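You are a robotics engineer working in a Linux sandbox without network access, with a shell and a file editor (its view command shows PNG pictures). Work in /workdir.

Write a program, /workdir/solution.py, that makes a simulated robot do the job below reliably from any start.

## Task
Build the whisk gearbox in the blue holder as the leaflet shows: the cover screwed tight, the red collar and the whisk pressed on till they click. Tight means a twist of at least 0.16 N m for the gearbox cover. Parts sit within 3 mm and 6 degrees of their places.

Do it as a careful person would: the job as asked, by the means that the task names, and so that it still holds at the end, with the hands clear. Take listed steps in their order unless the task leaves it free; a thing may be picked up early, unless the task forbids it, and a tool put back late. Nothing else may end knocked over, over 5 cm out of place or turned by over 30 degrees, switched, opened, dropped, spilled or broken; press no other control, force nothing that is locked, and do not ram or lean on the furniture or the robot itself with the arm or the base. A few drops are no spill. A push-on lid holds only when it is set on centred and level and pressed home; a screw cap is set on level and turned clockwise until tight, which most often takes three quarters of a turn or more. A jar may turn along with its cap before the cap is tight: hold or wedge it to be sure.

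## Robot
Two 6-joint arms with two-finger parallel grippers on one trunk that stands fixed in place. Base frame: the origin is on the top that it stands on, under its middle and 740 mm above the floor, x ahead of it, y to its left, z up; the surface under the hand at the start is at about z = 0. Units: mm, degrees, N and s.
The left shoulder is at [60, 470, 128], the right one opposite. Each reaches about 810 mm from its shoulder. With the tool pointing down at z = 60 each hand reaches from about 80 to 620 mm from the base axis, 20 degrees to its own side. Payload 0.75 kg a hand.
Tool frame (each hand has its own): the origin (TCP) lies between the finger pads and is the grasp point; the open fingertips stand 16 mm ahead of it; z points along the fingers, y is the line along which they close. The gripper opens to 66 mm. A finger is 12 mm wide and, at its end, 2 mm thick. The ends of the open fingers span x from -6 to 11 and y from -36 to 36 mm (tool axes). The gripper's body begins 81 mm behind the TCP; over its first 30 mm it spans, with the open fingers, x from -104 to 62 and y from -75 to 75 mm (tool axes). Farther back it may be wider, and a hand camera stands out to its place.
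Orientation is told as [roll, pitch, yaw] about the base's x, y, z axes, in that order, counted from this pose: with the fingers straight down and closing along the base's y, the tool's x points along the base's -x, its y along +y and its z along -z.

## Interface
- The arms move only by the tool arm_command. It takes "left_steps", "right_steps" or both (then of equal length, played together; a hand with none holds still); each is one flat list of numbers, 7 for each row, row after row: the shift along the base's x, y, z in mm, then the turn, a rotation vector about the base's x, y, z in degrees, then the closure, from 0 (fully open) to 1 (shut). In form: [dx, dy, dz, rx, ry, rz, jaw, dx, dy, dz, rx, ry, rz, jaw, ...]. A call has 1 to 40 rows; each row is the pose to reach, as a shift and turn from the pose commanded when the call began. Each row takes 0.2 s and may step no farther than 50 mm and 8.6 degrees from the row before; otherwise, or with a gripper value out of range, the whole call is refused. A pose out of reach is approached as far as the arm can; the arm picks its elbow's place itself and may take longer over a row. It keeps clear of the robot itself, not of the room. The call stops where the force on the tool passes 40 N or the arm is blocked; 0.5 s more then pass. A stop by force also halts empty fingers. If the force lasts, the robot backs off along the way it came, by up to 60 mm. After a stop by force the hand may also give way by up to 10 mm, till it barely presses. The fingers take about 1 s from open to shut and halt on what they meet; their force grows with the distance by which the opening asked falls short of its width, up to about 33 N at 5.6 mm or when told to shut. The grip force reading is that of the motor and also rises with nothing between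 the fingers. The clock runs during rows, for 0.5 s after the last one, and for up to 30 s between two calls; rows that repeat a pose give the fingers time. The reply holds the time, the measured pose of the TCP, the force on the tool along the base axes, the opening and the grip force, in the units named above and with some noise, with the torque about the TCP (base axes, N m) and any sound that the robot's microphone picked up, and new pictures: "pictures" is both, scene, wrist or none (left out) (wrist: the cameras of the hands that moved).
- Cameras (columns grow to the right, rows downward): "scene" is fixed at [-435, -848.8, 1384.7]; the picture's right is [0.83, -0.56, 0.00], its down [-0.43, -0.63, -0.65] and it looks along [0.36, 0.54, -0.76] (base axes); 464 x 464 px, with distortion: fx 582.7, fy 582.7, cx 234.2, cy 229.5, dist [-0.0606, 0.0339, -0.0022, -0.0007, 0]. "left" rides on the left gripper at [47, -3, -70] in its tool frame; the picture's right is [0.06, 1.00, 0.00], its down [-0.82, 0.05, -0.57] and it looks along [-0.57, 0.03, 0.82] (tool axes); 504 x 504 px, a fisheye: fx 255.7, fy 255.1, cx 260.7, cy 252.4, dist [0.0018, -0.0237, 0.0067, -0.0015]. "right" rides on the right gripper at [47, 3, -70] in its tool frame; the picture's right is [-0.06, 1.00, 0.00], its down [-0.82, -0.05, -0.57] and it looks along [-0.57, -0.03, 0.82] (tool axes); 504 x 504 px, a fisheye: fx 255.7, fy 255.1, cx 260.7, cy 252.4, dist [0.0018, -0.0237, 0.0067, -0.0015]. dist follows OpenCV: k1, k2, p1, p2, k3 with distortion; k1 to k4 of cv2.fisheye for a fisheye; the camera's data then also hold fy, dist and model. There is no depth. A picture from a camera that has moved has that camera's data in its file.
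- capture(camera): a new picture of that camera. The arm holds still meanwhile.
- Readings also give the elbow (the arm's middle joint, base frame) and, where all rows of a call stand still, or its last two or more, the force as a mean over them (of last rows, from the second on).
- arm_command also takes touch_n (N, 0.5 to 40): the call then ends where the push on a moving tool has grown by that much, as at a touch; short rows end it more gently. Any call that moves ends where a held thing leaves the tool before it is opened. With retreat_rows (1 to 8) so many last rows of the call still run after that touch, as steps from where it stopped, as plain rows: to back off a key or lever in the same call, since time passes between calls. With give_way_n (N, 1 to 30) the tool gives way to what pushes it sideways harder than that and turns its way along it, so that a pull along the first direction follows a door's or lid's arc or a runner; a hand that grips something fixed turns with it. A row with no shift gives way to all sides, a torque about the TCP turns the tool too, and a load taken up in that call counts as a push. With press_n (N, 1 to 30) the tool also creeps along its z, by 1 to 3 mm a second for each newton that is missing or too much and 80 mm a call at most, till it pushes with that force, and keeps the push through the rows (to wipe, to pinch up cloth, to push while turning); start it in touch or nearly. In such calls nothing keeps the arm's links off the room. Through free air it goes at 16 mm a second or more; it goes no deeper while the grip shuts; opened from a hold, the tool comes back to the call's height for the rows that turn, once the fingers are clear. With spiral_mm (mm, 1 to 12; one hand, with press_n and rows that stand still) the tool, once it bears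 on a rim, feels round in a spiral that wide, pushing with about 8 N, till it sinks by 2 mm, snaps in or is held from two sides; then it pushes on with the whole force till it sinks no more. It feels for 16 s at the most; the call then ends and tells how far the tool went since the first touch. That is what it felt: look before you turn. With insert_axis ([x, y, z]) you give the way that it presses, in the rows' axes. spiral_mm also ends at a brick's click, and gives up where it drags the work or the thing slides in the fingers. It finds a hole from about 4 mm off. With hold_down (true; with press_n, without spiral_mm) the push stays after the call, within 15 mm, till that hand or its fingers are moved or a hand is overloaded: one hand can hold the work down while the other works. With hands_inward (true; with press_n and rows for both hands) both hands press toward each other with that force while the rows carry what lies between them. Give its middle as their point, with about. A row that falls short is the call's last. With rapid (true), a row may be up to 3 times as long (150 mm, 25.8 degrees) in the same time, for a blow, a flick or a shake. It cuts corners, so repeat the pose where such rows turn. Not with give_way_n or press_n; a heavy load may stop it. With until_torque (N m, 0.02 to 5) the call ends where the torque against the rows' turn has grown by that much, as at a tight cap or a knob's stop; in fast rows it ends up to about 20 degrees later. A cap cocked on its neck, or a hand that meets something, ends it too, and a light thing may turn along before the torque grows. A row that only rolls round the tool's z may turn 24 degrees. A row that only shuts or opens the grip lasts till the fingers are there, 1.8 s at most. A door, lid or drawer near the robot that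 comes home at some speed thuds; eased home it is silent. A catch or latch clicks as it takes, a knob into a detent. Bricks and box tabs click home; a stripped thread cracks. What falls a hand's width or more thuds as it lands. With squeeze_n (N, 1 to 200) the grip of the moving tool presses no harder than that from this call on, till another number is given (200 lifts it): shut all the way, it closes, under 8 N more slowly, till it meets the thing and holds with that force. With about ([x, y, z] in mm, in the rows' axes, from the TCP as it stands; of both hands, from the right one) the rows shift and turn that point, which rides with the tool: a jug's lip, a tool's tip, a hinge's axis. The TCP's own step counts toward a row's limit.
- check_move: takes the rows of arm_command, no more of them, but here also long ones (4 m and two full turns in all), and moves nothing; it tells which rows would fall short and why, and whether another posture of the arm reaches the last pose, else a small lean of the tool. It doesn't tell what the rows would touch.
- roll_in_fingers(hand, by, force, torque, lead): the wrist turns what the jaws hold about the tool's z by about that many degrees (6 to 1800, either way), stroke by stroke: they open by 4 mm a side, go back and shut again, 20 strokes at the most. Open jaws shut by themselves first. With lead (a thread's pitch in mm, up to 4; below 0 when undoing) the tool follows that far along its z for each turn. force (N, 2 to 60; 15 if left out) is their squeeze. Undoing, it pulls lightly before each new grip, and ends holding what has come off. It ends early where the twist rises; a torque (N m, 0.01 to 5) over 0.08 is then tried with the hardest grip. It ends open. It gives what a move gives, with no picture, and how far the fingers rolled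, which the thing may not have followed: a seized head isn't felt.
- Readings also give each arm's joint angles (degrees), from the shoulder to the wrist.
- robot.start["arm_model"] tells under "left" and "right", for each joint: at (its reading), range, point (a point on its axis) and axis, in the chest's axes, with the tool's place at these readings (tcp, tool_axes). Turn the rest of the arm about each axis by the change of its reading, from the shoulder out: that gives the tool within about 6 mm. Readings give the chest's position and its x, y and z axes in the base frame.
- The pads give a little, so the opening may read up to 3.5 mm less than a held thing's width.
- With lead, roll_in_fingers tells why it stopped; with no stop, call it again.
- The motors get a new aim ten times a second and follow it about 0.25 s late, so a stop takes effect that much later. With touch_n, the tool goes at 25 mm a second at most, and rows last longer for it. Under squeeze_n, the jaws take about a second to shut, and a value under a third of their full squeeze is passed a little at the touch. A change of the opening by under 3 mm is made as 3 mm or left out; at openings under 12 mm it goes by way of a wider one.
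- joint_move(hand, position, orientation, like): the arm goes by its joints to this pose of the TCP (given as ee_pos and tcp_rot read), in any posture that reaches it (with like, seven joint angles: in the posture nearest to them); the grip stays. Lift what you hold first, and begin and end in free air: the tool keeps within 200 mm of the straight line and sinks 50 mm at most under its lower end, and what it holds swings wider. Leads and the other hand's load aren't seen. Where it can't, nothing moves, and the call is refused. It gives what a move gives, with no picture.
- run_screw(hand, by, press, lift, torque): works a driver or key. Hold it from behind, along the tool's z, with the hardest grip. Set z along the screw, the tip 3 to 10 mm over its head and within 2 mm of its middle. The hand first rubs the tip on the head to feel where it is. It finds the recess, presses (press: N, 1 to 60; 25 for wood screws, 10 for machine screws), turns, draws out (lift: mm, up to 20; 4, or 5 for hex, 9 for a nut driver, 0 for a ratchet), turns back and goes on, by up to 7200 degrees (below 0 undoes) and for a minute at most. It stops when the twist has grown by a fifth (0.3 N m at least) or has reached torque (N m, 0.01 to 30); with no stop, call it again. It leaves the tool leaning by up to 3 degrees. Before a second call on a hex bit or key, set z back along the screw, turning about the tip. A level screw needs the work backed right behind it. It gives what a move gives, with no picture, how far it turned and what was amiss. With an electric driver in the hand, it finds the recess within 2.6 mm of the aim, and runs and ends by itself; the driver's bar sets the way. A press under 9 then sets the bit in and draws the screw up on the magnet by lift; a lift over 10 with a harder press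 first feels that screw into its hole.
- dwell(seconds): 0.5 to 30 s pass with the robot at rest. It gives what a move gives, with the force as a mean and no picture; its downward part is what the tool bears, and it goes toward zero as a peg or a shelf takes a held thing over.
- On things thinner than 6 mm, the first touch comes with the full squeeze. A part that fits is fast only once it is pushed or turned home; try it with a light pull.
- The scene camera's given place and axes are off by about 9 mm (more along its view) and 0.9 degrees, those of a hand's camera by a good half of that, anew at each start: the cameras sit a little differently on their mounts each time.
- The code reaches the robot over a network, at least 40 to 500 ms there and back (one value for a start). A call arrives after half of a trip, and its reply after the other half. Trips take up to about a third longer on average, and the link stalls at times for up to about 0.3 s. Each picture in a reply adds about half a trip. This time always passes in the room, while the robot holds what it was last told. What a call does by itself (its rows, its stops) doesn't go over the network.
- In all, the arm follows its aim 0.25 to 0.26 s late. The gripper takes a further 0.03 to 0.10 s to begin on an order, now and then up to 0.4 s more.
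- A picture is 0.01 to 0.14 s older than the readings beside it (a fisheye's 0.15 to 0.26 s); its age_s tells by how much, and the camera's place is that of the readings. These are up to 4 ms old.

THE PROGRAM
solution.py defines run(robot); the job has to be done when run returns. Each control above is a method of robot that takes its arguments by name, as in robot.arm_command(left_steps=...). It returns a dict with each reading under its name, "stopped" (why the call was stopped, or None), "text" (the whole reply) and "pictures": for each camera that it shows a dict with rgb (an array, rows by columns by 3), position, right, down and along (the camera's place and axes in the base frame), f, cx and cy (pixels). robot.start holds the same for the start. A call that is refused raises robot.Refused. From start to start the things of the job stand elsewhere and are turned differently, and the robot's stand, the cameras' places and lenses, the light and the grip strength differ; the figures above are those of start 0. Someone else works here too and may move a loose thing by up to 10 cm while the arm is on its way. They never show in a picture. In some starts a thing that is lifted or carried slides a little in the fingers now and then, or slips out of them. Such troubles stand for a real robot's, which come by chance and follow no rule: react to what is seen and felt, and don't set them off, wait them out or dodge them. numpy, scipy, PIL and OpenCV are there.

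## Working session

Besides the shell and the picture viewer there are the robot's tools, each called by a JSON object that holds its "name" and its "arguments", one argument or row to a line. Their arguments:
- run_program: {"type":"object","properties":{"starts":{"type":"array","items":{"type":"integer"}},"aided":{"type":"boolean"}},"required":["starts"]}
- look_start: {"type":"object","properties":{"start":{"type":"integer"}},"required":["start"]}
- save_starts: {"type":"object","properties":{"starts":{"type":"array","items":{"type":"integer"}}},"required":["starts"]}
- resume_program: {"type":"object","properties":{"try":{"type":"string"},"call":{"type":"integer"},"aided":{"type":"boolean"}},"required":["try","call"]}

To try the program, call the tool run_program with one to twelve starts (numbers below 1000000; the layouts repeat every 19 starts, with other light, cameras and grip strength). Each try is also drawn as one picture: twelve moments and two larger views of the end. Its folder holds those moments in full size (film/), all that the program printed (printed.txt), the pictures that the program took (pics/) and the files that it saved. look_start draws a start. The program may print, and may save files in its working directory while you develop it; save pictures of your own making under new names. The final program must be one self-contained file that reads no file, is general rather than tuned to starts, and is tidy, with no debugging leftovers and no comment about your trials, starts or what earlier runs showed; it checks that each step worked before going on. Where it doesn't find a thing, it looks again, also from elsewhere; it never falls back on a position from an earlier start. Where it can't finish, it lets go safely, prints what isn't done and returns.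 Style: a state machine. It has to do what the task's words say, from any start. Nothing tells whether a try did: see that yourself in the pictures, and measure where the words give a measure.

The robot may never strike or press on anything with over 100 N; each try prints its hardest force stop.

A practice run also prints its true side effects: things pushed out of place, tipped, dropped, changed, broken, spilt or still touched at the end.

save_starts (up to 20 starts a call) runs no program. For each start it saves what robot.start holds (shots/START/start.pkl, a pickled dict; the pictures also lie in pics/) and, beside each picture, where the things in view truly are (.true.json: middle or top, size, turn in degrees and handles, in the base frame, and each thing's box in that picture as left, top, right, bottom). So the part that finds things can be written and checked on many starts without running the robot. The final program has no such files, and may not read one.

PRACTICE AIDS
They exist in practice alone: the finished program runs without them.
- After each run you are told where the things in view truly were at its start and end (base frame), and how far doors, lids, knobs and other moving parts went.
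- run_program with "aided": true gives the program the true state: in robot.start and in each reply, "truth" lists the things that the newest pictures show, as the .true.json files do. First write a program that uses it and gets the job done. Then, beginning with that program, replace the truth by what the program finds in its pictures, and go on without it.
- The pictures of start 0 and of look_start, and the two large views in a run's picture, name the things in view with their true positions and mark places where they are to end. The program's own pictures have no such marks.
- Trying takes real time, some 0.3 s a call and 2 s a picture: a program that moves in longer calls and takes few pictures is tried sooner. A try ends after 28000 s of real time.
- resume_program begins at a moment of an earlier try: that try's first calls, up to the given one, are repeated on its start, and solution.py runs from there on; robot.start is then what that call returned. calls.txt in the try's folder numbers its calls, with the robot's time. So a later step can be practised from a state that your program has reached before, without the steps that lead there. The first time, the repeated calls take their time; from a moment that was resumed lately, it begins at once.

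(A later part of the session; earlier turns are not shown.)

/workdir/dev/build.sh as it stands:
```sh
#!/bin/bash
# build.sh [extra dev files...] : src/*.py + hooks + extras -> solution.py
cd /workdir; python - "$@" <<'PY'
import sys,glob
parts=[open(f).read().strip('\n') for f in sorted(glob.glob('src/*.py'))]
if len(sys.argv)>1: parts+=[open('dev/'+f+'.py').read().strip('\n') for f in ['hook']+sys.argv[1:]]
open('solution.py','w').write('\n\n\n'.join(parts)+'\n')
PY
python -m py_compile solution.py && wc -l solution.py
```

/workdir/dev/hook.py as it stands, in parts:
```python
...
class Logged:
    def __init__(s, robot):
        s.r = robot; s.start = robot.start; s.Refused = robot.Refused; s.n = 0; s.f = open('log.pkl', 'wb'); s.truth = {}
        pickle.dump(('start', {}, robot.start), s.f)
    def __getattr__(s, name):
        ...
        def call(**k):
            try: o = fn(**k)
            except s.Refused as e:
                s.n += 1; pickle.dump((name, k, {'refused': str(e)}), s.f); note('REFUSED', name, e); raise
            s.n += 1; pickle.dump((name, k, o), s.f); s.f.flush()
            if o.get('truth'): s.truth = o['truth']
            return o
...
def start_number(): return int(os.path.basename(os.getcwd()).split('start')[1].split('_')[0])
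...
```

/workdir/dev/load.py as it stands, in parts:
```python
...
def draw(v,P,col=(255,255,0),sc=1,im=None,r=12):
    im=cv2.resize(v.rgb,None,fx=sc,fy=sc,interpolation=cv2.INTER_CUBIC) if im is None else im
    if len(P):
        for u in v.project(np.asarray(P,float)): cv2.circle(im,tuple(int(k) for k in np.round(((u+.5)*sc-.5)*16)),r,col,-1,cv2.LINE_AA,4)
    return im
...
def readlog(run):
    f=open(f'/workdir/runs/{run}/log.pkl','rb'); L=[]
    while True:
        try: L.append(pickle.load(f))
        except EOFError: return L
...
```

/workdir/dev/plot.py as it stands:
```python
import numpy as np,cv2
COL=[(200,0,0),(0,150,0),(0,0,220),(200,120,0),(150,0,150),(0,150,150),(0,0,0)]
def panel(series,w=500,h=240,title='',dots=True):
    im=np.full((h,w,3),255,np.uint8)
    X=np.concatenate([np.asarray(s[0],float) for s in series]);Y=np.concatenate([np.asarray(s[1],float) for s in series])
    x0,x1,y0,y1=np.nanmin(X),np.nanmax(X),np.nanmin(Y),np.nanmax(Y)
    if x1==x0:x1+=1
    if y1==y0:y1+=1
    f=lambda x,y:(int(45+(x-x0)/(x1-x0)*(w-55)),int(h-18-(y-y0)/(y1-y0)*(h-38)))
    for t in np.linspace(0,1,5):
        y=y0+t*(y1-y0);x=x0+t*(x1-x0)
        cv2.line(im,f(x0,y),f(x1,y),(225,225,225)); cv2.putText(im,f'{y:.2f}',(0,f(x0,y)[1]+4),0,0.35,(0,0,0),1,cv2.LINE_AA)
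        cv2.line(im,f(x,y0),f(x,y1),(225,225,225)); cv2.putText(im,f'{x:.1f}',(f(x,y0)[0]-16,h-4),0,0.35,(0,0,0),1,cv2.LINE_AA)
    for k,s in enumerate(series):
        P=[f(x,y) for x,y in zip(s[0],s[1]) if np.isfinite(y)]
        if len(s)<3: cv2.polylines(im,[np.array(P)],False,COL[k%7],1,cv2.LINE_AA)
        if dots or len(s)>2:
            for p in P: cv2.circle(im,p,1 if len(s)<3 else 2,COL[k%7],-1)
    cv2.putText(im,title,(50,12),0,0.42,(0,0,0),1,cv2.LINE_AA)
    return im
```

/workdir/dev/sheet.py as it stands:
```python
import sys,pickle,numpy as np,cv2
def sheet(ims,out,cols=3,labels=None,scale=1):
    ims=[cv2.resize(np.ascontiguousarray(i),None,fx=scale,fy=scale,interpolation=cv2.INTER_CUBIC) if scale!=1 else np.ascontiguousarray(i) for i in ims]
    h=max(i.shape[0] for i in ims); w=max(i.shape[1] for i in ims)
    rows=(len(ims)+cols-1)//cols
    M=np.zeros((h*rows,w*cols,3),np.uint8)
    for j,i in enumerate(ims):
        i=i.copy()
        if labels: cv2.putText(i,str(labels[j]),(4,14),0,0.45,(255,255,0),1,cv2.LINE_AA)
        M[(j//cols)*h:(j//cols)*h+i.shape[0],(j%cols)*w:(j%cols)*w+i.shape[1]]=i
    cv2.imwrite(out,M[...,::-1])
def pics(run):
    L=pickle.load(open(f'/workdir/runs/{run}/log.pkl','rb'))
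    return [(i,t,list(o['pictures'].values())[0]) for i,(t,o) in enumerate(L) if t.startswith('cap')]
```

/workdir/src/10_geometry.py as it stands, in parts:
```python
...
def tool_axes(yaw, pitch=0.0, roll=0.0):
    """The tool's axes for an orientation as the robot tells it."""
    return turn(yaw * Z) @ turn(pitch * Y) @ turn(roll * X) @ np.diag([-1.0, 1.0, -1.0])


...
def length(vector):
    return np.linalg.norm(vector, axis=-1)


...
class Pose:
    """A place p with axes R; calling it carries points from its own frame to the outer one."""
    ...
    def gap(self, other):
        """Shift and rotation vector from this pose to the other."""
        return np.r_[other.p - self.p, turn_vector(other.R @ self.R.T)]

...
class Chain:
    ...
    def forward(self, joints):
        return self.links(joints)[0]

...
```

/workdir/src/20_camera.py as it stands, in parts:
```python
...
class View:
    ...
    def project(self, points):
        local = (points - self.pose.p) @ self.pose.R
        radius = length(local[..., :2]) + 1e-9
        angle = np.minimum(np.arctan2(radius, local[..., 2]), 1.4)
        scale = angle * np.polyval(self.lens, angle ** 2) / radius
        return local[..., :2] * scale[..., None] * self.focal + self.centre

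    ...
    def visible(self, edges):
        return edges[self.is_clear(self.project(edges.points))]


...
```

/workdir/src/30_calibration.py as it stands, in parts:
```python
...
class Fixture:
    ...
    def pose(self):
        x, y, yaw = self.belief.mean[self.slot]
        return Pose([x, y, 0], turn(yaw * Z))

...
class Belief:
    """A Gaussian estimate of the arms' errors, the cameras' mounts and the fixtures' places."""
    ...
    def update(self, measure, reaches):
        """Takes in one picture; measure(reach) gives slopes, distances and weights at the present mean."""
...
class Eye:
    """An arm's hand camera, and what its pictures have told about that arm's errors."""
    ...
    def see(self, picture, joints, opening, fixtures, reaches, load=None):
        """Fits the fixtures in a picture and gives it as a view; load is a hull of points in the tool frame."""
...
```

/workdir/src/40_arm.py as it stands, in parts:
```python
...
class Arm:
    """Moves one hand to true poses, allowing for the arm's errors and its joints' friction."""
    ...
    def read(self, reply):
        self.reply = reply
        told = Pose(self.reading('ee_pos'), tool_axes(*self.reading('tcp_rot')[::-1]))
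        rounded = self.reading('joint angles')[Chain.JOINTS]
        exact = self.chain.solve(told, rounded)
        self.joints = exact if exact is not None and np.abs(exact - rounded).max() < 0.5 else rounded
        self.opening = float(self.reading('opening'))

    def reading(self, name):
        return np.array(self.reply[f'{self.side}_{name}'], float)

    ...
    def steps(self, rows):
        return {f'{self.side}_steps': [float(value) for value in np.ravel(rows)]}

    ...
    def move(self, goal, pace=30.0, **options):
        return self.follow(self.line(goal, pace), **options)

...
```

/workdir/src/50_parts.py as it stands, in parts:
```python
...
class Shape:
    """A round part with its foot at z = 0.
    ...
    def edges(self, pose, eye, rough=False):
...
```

View /workdir/v/a.png

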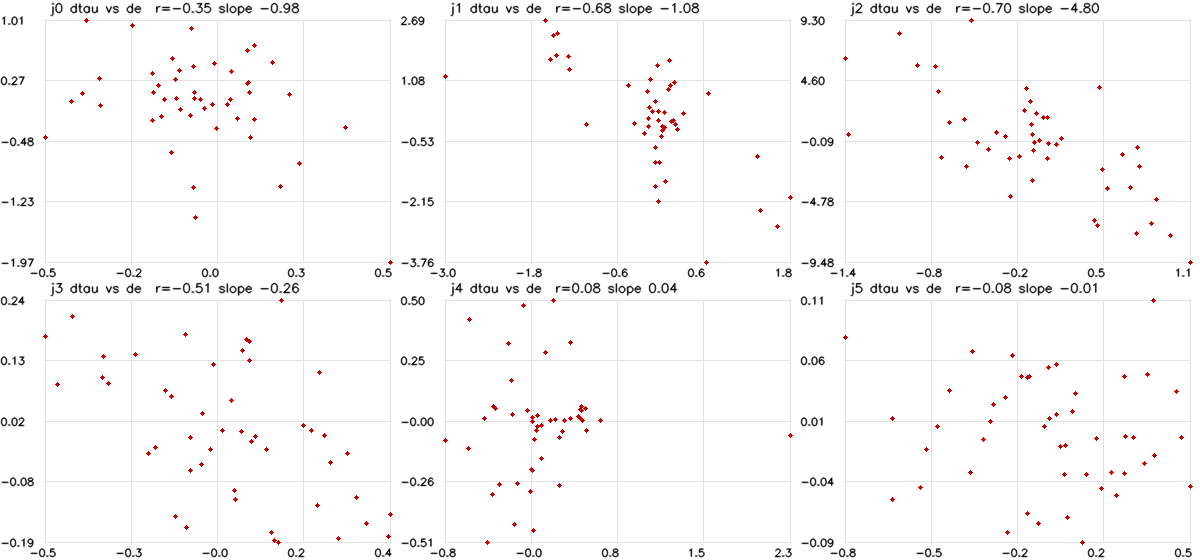

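```bash
cd /workdir/dev; cat e5.py; cat e3.py | head -30; python - <<'EOF'
from load import *
L=readlog('011_start5'); print(L[33][2]['text'][:900])
EOF
```

```text
def run(robot):
    import sys; sys.stdout = open('out.txt', 'w', buffering=1)
    np.set_printoptions(precision=1, suppress=True, linewidth=200)
    d = Dev(robot); d.quiet = True; h = 'left'
    d.move('right', [250, -280, 200], rpy([0, 0, 0]), check=False)
    B = np.array([160., 70, 100]) * [0, 0, 1] + [330, 115, 0]
    d.move(h, B, rpy([0, 0, -70]), check=True)
    k = Kin(robot.start, h); q0 = k.ik(B, rpy([0, 0, -70]), np.array(d.last[h+'_joint angles'])[J6])
    def play(Q, **kw):
        p0, R0 = d.cmd[h]; rows = []
        for q in Q:
            p, R = k.fk(q); rows += list(p-p0)+list(vr(R@R0.T))+[0.0]
        o = d.rec('play', robot.arm_command(**{h+'_steps': [float(v) for v in rows]}, **kw)); d.cmd[h] = (p, R); o['cmd'] = (h, p, R); return o
    def show(tag):
        o = d.last; q = k.ik(*d.pose(h), q0); qc = k.ik(*d.cmd[h], q0)
        print(tag, o['clock'], np.array(o[h+'_ee_pos']), ' '.join('%5.2f' % v for v in q-qc), np.array(o[h+'_force']), o[h+'_wrist_torque'])
    band = np.array([.17, .8, .65, .3, .3, .2])
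    for rep in range(2):
        play([q0+band*a for a in (2, 2, -1.6, -1.6, 1.25, 1.25, -1.05, -1.05, 0, 0)]); show('degauss')
        for i in range(5): play([q0]); show('zero1')
        for i in range(3): play([q0]*4); show('zero4')
        for i in range(3): d.rec('dwell', robot.dwell(seconds=1.0)); show('dwell')
    for rep in range(4):
        play([q0-band*a for a in (4, 4, 3, 2, 1, 0, 0)]); show('up')
    d.rec('dwell', robot.dwell(seconds=2.0)); show('dwell')
    for rep in range(4):
        play([q0+band*a for a in (4, 4, 3, 2, 1, 0, 0)]); show('down')
    d.rec('dwell', robot.dwell(seconds=2.0)); show('dwell')
    d.move(h, [330, 115, 45], check=False); show('low')
    o = d.move(h, [330, 115, 0], check=False, step=5, touch_n=4); show('touch'); print(o['stopped'], [l for l in o['text'].split('\n') if not l.startswith(('left_', 'right_', 'chest', 'left joints', 'clock'))])
    o = d.rec('x', robot.arm_command(left_steps=[0.]*14)); show('zero')
    o = d.rec('x', robot.arm_command(left_steps=[0.]*7*10, press_n=5)); show('press'); print(o['stopped'], [l for l in o['text'].split('\n') if not l.startswith(('left_', 'right_', 'chest', 'left joints', 'clock'))])
    o = d.rec('x', robot.arm_command(left_steps=[0.]*14)); show('zero')
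    o = d.rec('x', robot.arm_command(left_steps=[0, 0, 20, 0, 0, 0, 0, 0, 0, 40, 0, 0, 0, 0])); show('up40')
    d.save()
def run(robot):
    d = Dev(robot)
    print(robot.check_move(left_steps=[0,0,-10,0,0,0,0]))
    print(robot.check_move(left_steps=[0,0,-10,0,0,0,0, 300,-300,0,0,0,0,0]))
    d.quiet = True
    t = time.time()
    d.move('left', [250, 280, 200], rpy([0, 0, 0]), check=False)
    B = np.array([250., 10, 100])
    d.move('right', B, rpy([0, 0, 0]), check=False)
    for h in ('right', 'left'):
        for ax in range(3):
            for v in list(range(1, 12))+list(range(10, -12, -1))+list(range(-10, 1)):
                p = B.copy(); p[ax] += v
                d.move(h, p, check=False)
        for ax in range(3):
            for v in list(range(1, 5))+list(range(3, -5, -1))+list(range(-3, 1)):
                w = np.zeros(3); w[ax] = v*0.5
                d.move(h, B, rpy(w), check=False)
        for k in range(3): d.rec('dwell', robot.dwell(seconds=1.0)); print(d.last[h+'_ee_pos'], d.last[h+'_force'])
        if h == 'right':
            d.move('right', [250, -280, 200], check=False); d.move('left', B, check=False)
    print('moves', len(d.log), time.time()-t, d.last['clock']); t = time.time()
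    d.cap('left'); print(time.time()-t); t = time.time()
    d.cap('left'); print(time.time()-t); t = time.time()
    d.cap('scene'); print(time.time()-t); t = time.time()
    d.save()
clock: 68.8
left_ee_pos: [262.8, 8.8, 62.2]
left_tcp_rot: [-1.4, 0.7, -2.7]
left_force: [-3.8, 7.8, 1.3]
left_mean force: [-3.27, 7.03, 0.31]
left_wrist_torque: [0.27, 0.02, -0.03]
left_opening: 11.9
left_finger_force: 28.9
left_joint angles: [65.8, 32.9, 0.0, 73.7, 1.4, 72.5, 62.6]
left_elbow: [147.2, 276.1, 347.0]
right_ee_pos: [223.6, -306.8, 207.5]
right_tcp_rot: [0.3, 1.3, -3.8]
right_force: [0.6, 1.4, -0.2]
right_mean force: [0.53, 0.63, 0.01]
right_wrist_torque: [0.0, -0.02, -0.01]
right_opening: 66.1
right_finger_force: 0.1
right_joint angles: [43.9, -23.7, 0.0, 117.4, 1.2, 87.0, 47.6]
right_elbow: [12.0, -515.9, 427.1]
left joints allow a turn about the tool's z of: [230.0, -110.0]
chest position: [-0.0, -0.1, 127.8]
chest axes: [[1.0, 0.0, 0.0], [0.0, 1.0, 0.0], [0.0, 0.0, 1.0]]
```

```bash
cd /workdir; cat > dev/x2.py <<'EOF'
def run(robot):
    robot = Logged(robot); B = Belief(); rng = np.random.default_rng(start_number())
    A = {s: Arm(robot, s, B, []) for s in ('left', 'right')}
    home = {'left': Pose([330, 110, 200], tool_axes(-20)), 'right': Pose([250, -220, 200], tool_axes(20))}
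    for s, a in A.items(): a.move(home[s])
    q0 = {s: a.joints.copy() for s, a in A.items()}; aim = {s: a.joints + a.lead for s, a in A.items()}; data = []
    def play(seq, tag):
        k = {}; before = {s: a.joints.copy() for s, a in A.items()}
        for s, a in A.items():
            o = a.chain.forward(aim[s]); k.update(a.steps([[*o.gap(a.chain.forward(aim[s] + d)), 0] for d in seq[s]])); aim[s] = aim[s] + seq[s][-1]
        r = robot.arm_command(**k, pictures='none')
        for s, a in A.items():
            a.read(r); data.append((s, tag, seq[s][-1], a.joints - before[s], a.joints - aim[s], seq[s][-1] - seq[s][-4] if len(seq[s]) > 3 else 0, a.reading('force')))
    for t in range(70):
        sg = {s: rng.choice([-1, 1], 6) for s in A}; amp = np.array([1, 3, 2.5, 1.5, 1.5, 1.5])
        seq = {}
        for s, a in A.items():
            end = (q0[s] - a.joints) * 0.5; far = end - sg[s] * amp
            seq[s] = [far * .5, far, far, far + (end - far) * .4, far + (end - far) * .75, end, end]
        play(seq, 'sat')
        for n in range(2):
            d = {s: rng.uniform(-3.2, 3.2, 6) * Arm.PLAY * (rng.random(6) < 0.6) * (1 if t % 2 else np.array([0, 0, 0, 1, 1, 0])) for s in A}
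            play({s: [d[s]] * 3 for s in A}, f'step{n}{t % 2}')
    pickle.dump(data, open('data.pkl', 'wb'))
EOF
dev/build.sh x2
```

```text
708 solution.py
```

{"name": "run_program", "arguments": {
  "starts": [5,1]
}}

```text
start 5: the program ran to its end; ended at 303 s after 212 calls; force stops 0; side effects: none; picture: runs/012_start5/film.png
truly, at the start (base frame, mm): brass pinion middle [461.0, 98.0, 9.0], turned 29.0 degrees; yellow bell gear middle [188.0, -182.0, 17.0], turned -109.0 degrees; pin deck middle [156.0, -276.0, 17.0], turned -109.0 degrees; spindle gear middle [278.0, -212.0, 24.0], turned -109.0 degrees; brass bush middle [217.0, 325.0, 9.0], turned -72.0 degrees; spindle bearing middle [237.0, 263.0, 8.0], turned -72.0 degrees; white planet gear middle [99.0, 286.0, 9.0], turned -72.0 degrees; black planet gear middle [158.0, 306.0, 9.0], turned -72.0 degrees; white planet gear middle [119.0, 224.0, 9.0], turned -72.0 degrees; black planet gear middle [178.0, 244.0, 9.0], turned -72.0 degrees; white planet gear middle [140.0, 163.0, 9.0], turned -72.0 degrees; black planet gear middle [199.0, 182.0, 9.0], turned -72.0 degrees; gearbox cover middle [246.0, -307.0, 38.0], turned -109.0 degrees; nose collar middle [258.0, 201.0, 9.0], turned -72.0 degrees; wire whisk middle [347.0, -44.0, 24.0], turned 61.0 degrees; gear base middle [250.0, 10.0, 26.0], turned -90.0 degrees
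truly, at the end (base frame, mm): brass pinion middle [461.0, 98.0, 9.0], turned 29.0 degrees; yellow bell gear middle [188.0, -182.0, 17.0], turned -109.0 degrees; pin deck middle [156.0, -276.0, 17.0], turned -109.0 degrees; spindle gear middle [278.0, -212.0, 24.0], turned -109.0 degrees; brass bush middle [217.0, 325.0, 9.0], turned -72.0 degrees; spindle bearing middle [237.0, 263.0, 8.0], turned -72.0 degrees; white planet gear middle [99.0, 286.0, 9.0], turned -72.0 degrees; black planet gear middle [158.0, 306.0, 9.0], turned -72.0 degrees; white planet gear middle [119.0, 224.0, 9.0], turned -72.0 degrees; black planet gear middle [178.0, 244.0, 9.0], turned -72.0 degrees; white planet gear middle [140.0, 163.0, 9.0], turned -72.0 degrees; black planet gear middle [199.0, 182.0, 9.0], turned -72.0 degrees; gearbox cover middle [246.0, -307.0, 38.0], turned -109.0 degrees; nose collar middle [258.0, 201.0, 9.0], turned -72.0 degrees; wire whisk middle [347.0, -44.0, 24.0], turned 61.0 degrees; white gear tray middle [215.0, -244.0, 8.0], turned -109.0 degrees

start 1: the program ran to its end; ended at 303 s after 212 calls; force stops 0; side effects: none; picture: runs/012_start1/film.png
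truly, at the start (base frame, mm): brass pinion middle [413.0, -211.0, 9.0], turned 154.0 degrees; yellow bell gear middle [208.0, -237.0, 17.0], turned -101.0 degrees; pin deck middle [189.0, -335.0, 17.0], turned -101.0 degrees; spindle gear middle [301.0, -255.0, 24.0], turned -101.0 degrees; brass bush middle [248.0, 237.0, 9.0], turned -123.0 degrees; spindle bearing middle [212.0, 183.0, 8.0], turned -123.0 degrees; white planet gear middle [143.0, 305.0, 9.0], turned -123.0 degrees; black planet gear middle [196.0, 271.0, 9.0], turned -123.0 degrees; white planet gear middle [108.0, 250.0, 9.0], turned -123.0 degrees; black planet gear middle [160.0, 216.0, 9.0], turned -123.0 degrees; white planet gear middle [73.0, 196.0, 9.0], turned -123.0 degrees; black planet gear middle [125.0, 162.0, 9.0], turned -123.0 degrees; gearbox cover middle [282.0, -353.0, 38.0], turned -101.0 degrees; nose collar middle [177.0, 128.0, 9.0], turned -123.0 degrees; wire whisk middle [291.0, -158.0, 15.0], turned -104.0 degrees; gear base middle [200.0, -40.0, 26.0], turned -90.0 degrees
truly, at the end (base frame, mm): brass pinion middle [413.0, -211.0, 9.0], turned 154.0 degrees; yellow bell gear middle [208.0, -237.0, 17.0], turned -101.0 degrees; pin deck middle [189.0, -335.0, 17.0], turned -101.0 degrees; spindle gear middle [301.0, -255.0, 24.0], turned -101.0 degrees; brass bush middle [248.0, 237.0, 9.0], turned -123.0 degrees; spindle bearing middle [212.0, 183.0, 8.0], turned -123.0 degrees; white planet gear middle [143.0, 305.0, 9.0], turned -123.0 degrees; black planet gear middle [196.0, 271.0, 9.0], turned -123.0 degrees; white planet gear middle [108.0, 250.0, 9.0], turned -123.0 degrees; black planet gear middle [160.0, 216.0, 9.0], turned -123.0 degrees; white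 planet gear middle [73.0, 196.0, 9.0], turned -123.0 degrees; black planet gear middle [125.0, 162.0, 9.0], turned -123.0 degrees; gearbox cover middle [282.0, -353.0, 38.0], turned -101.0 degrees; nose collar middle [177.0, 128.0, 9.0], turned -123.0 degrees; wire whisk middle [291.0, -158.0, 15.0], turned -104.0 degrees; white gear tray middle [242.0, -294.0, 8.0], turned -101.0 degrees
```

```bash
cd /workdir/dev; cat > t_mot3.py <<'EOF'
from load import *
from plot import panel
ims=[]; D={}
for run in ('012_start5','012_start1'):
    d=pickle.load(open(f'../runs/{run}/data.pkl','rb'))
    for h in ('left','right'): D[run,h]=[x for x in d if x[0]==h]
for j in range(6):
    S=[]
    for k,d in D.items():
        P=[(b[2][j]*np.sign(a[5][j]),b[3][j]*np.sign(a[5][j])) for a,b in zip(d,d[1:]) if a[1]=='sat']
        S.append(([p[0] for p in P],[p[1] for p in P],1))
    ims.append(panel(S,500,380,f'j{j} dq vs daim after saturation (+ = same way)'))
sheet(ims,'../v/a.png',3)
EOF
python t_mot3.py
```

```text
(no output)
```

View /workdir/v/a.png

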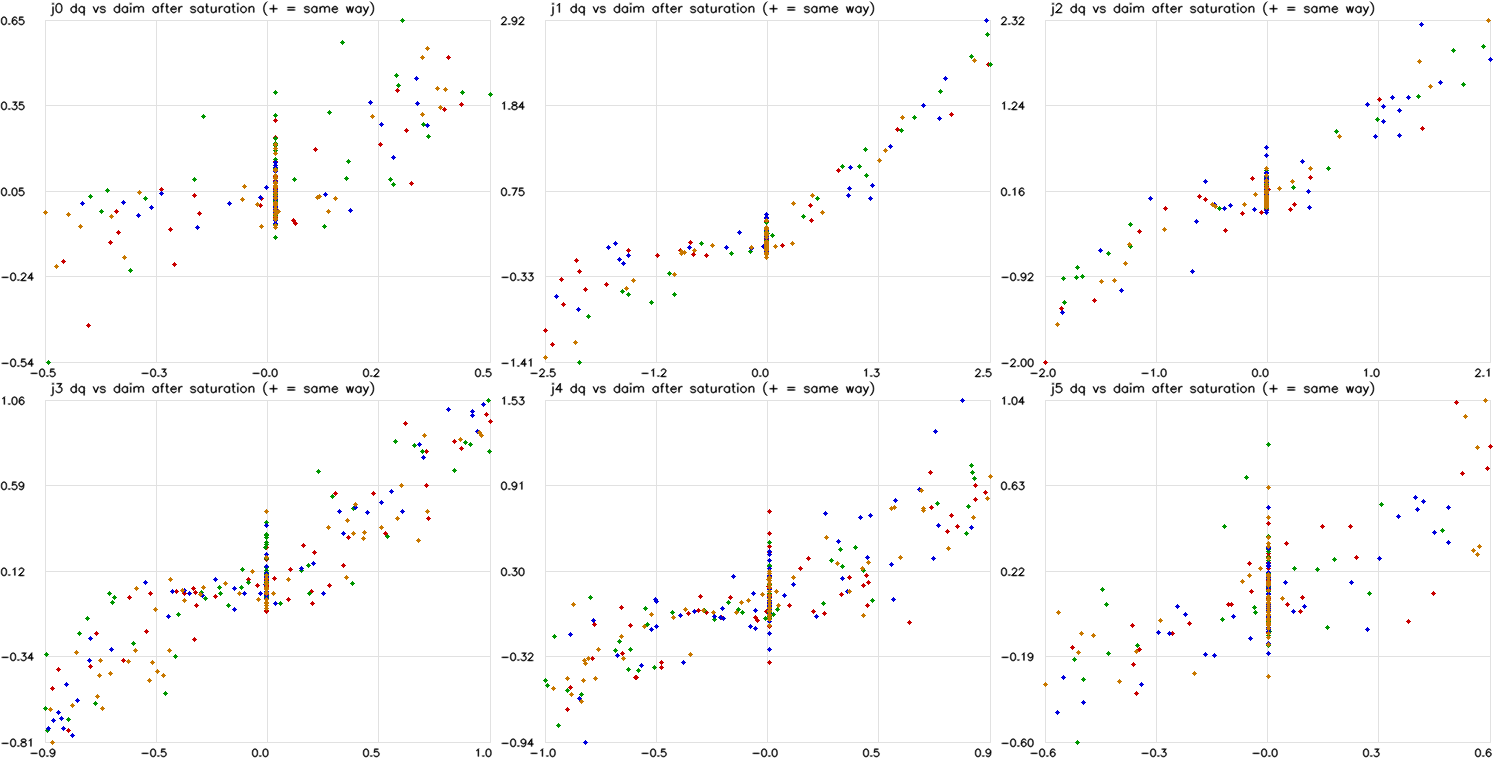

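```bash
cd /workdir
cat > dev/replay.py <<'EOF'
from load import *
import load, tempfile
class Done(BaseException): pass
class Fake:
    class Refused(Exception): pass
    def __init__(s,L,stop=None): s.L=L; s.start=L[0][2]; s.i=0; s.stop=stop or len(L)-1
    def __getattr__(s,name):
        def call(**k):
            s.i+=1
            if s.i>s.stop: raise Done()
            n,_,o=s.L[s.i]
            if n!=name: print('diverged at',s.i,n,name); raise Done()
            if 'refused' in o: raise s.Refused(o['refused'])
            return o
        return call
def replay(run,extras,stop=None,patch=None):
    L=readlog(run); G=load.__dict__; d=f'/tmp/rp/{run}'; os.makedirs(d,exist_ok=True); cwd=os.getcwd(); os.chdir(d)
    for f in ['hook']+extras: exec(compile(open(f'/workdir/dev/{f}.py').read(),f,'exec'),G)
    G['Logged'].dump=lambda *a:None
    R=Fake(L,stop); V={}; see=Eye.see
    def spy(self,picture,joints,opening,fixtures,*a,**k):
        v=see(self,picture,joints,opening,fixtures,*a,**k); v.fix=np.vstack([v.visible(f.edges(v.pose.p)).points for f in fixtures]+[np.zeros((0,3))]); v.marks=[]; V[R.i]=v; return v
    Eye.see=spy; loc=Shape.locate
    def spy2(self,view,*a,**k):
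        out=loc(self,view,*a,**k); view.marks.append(view.visible(self.edges(out[0],view.pose.p)).points); view.at=out[0]; return out
    Shape.locate=spy2
    if patch: patch(G)
    try: G['run'](R)
    except Done: pass
    Eye.see=see; Shape.locate=loc; os.chdir(cwd); np.set_printoptions(precision=2); return V,L
def show(v,sc=1,box=None,around=None):
    im=draw(v,v.fix,sc=sc)
    for m in v.marks[-1:]: draw(v,m,(255,0,0),sc,im)
    if around:
        c=v.project(v.at.p+5*Z) if hasattr(v,'at') else np.array([255,230]); c=np.clip(c.astype(int),around,504-around); box=(c[1]-around,c[1]+around,c[0]-around,c[0]+around)
    if box: im=im[box[0]*sc:box[1]*sc,box[2]*sc:box[3]*sc]
    return im[::-1,::-1]
EOF
python - <<'EOF'
p='/workdir/dev/hook.py'; s=open(p).read()
s=s.replace("pickle.dump(('start', {}, robot.start), s.f)","s.dump(('start', {}, robot.start))\n    def dump(s, x): pickle.dump(x, s.f); s.f.flush()")
s=s.replace("pickle.dump((name, k, {'refused': str(e)}), s.f)","s.dump((name, k, {'refused': str(e)}))").replace("pickle.dump((name, k, o), s.f); s.f.flush()","s.dump((name, k, o))")
open(p,'w').write(s)
EOF
cd dev; python - <<'EOF'
from replay import *
V,L=replay('011_start24',['x1'],30); print(list(V))
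sheet([show(V[i]) for i in (3,7,8,9,26,27)],'../v/a.png',3)
EOF
```

```text
[3, 4, 5, 7, 8, 9, 11, 12, 15, 16, 17, 18, 19, 20, 21, 22, 23, 25, 26, 27, 30]
```

View /workdir/v/a.png

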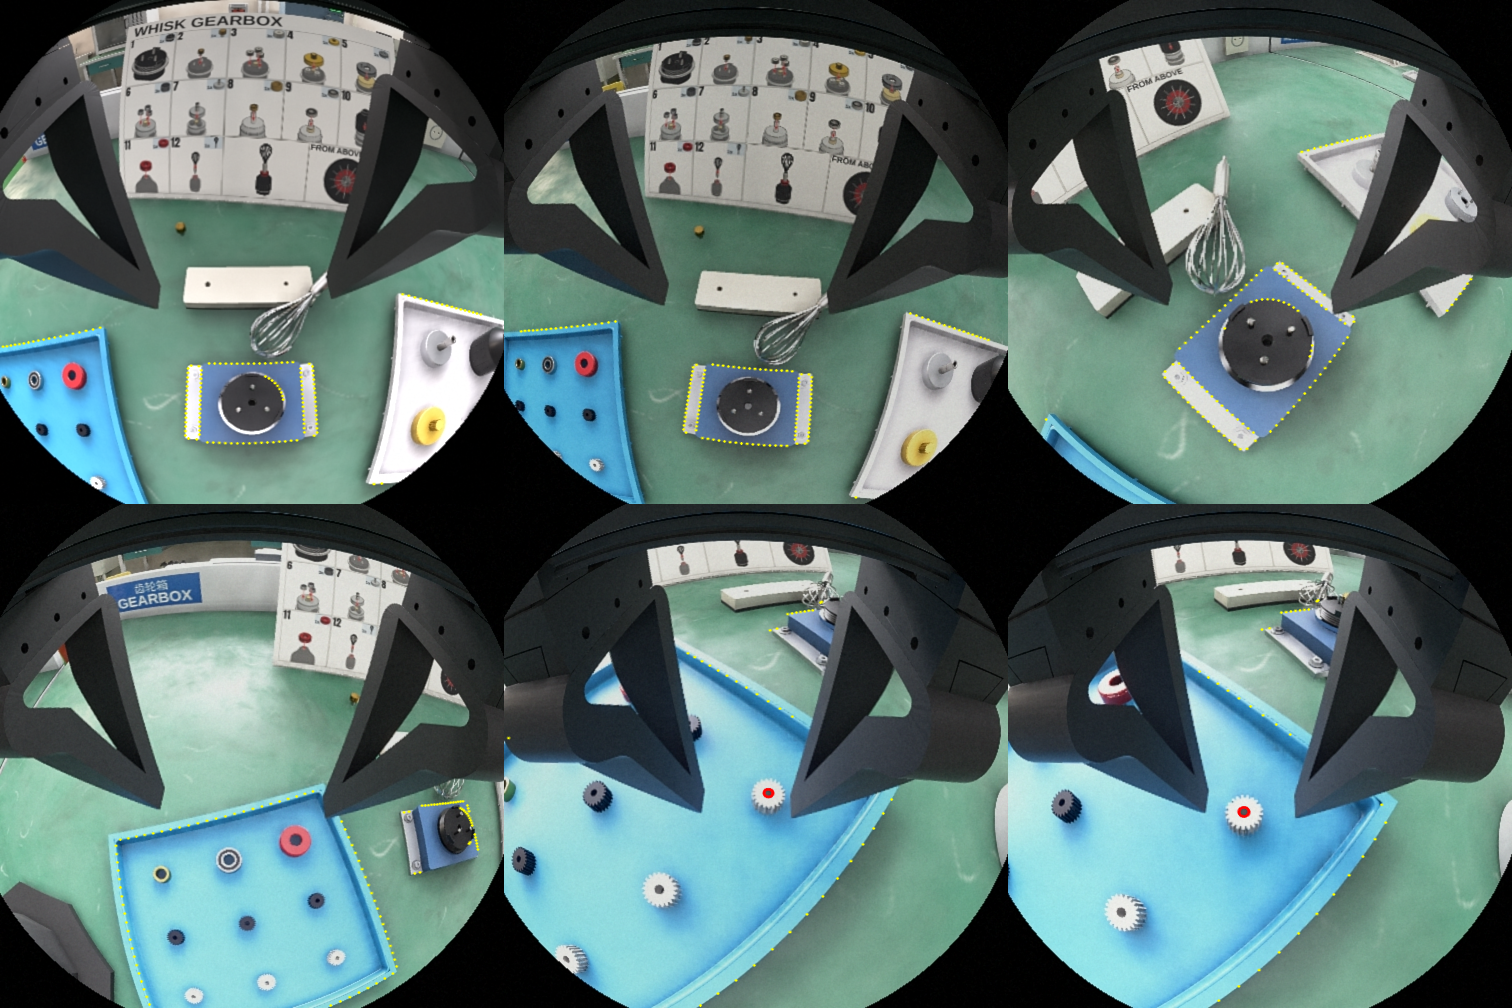

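```bash
cd /workdir/dev; python - <<'EOF'
from load import *
for k in range(19):
    T={}
    for f in sorted(glob.glob(f'/workdir/shots/{k}/pics/*.true.json')):
        for t in json.load(open(f))['things']:
            if all(length(np.array(t['centre']) - u['centre']) > 5 for u in T.get(t['name'], [])): T.setdefault(t['name'], []).append(t)
    g=lambda n:np.mean([t['centre'] for t in T[n]],0)[:2] if n in T else np.full(2,np.nan)
    yaw=lambda n:T[n][0]['yaw'] if n in T else np.nan
    w=T.get('wire whisk',[{}])[0]
    ex=[(n,T[n][0]['centre'],T[n][0]['yaw'],T[n][0]['size']) for n in T if 'tray' not in n and any(s in n for s in ('base','block','leaf','card'))]
    print(k,'blue',g('black planet gear').round(),yaw('nose collar'),'white',((g('yellow bell gear')+g('gearbox cover'))/2).round(),yaw('pin deck'),'pin',g('brass pinion'),'whisk',w.get('centre'),w.get('yaw'),w.get('tilt'),ex)
EOF
```

```text
0 blue [294. 246.] -83.0 white [ 189. -231.] -64.0 pin [438. 190.] whisk [388.0, -29.0, 23.0] -51.0 94 []
1 blue [160. 216.] -123.0 white [ 245. -295.] -101.0 pin [ 413. -211.] whisk [291.0, -158.0, 15.0] -104.0 81 [('gear base', [200.0, -40.0, 26.0], -90.0, [58.0, 58.0, 40.0])]
2 blue [272. 261.] -92.0 white [ 310. -256.] -85.0 pin [ 162. -147.] whisk [358.0, 39.0, 15.0] -91.0 81 []
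3 blue [262. 290.] -83.0 white [ 244. -260.] -87.0 pin [322. -48.] whisk [299.0, 115.0, 15.0] -125.0 81 []
4 blue [254. 230.] -98.0 white [ 209. -268.] -100.0 pin [225. -57.] whisk [284.0, -37.0, 24.0] 18.0 94 [('leaflet', [520.0, -33.0, 133.0], -81.0, [420.0, 193.0, 265.0])]
5 blue [178. 244.] -72.0 white [ 217. -244.] -109.0 pin [461.  98.] whisk [347.0, -44.0, 24.0] 61.0 95 [('gear base', [250.0, 10.0, 26.0], -90.0, [58.0, 58.0, 40.0])]
6 blue [219. 233.] -79.0 white [ 242. -290.] -82.0 pin [377. 267.] whisk [175.0, -121.0, 15.0] -132.0 81 [('whisk block', [325.0, -40.0, 9.0], -90.0, [140.0, 44.0, 18.0])]
7 blue [310. 235.] -90.0 white [ 234. -245.] -126.0 pin [298.  62.] whisk [126.0, 12.0, 15.0] 158.0 81 []
8 blue [275. 178.] -92.0 white [ 323. -354.] -79.0 pin [123. -81.] whisk [21.0, -205.0, 15.0] -168.0 81 []
9 blue [317. 281.] -105.0 white [ 184. -228.] -112.0 pin [157.  64.] whisk [401.0, 27.0, 23.0] -23.0 93 [('whisk block', [348.0, 20.0, 9.0], -84.0, [140.0, 44.0, 18.0])]
10 blue [306. 266.] -82.0 white [ 295. -245.] -84.0 pin [450. 160.] whisk [405.0, 2.0, 24.0] -40.0 93 []
11 blue [286. 260.] -91.0 white [ 306. -212.] -91.0 pin [108.  -7.] whisk [331.0, -32.0, 77.0] -97.0 0 []
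12 blue [272. 313.] -82.0 white [ 280. -214.] -100.0 pin [425. 264.] whisk [359.0, 43.0, 23.0] 156.0 93 [('whisk block', [398.0, 52.0, 9.0], -94.0, [140.0, 44.0, 18.0])]
13 blue [226. 277.] -109.0 white [ 210. -243.] -70.0 pin [444. -14.] whisk [425.0, -173.0, 15.0] 38.0 81 [('whisk block', [375.0, 10.0, 9.0], -90.0, [140.0, 44.0, 18.0])]
14 blue [277. 182.] -108.0 white [ 276. -296.] -90.0 pin [179.  13.] whisk [341.0, -44.0, 23.0] 51.0 92 []
15 blue [189. 212.] -80.0 white [ 267. -297.] -98.0 pin [143. -38.] whisk [346.0, -93.0, 26.0] 8.0 97 [('gear base', [200.0, -40.0, 26.0], -90.0, [58.0, 58.0, 40.0])]
16 blue [220. 187.] -99.0 white [ 270. -342.] -74.0 pin [361.   7.] whisk [346.0, -132.0, 24.0] 138.0 94 [('whisk block', [375.0, -90.0, 9.0], -90.0, [140.0, 44.0, 18.0])]
17 blue [274. 348.] -90.0 white [204. -98.] -90.0 pin [ -4. 233.] whisk [317.0, 74.0, 15.0] -8.0 81 []
18 blue [205. 226.] -84.0 white [ 150. -236.] -103.0 pin [311.  58.] whisk [211.0, -14.0, 15.0] -179.0 81 [('leaflet', [484.0, 25.0, 133.0], -103.0, [420.0, 193.0, 265.0])]
```

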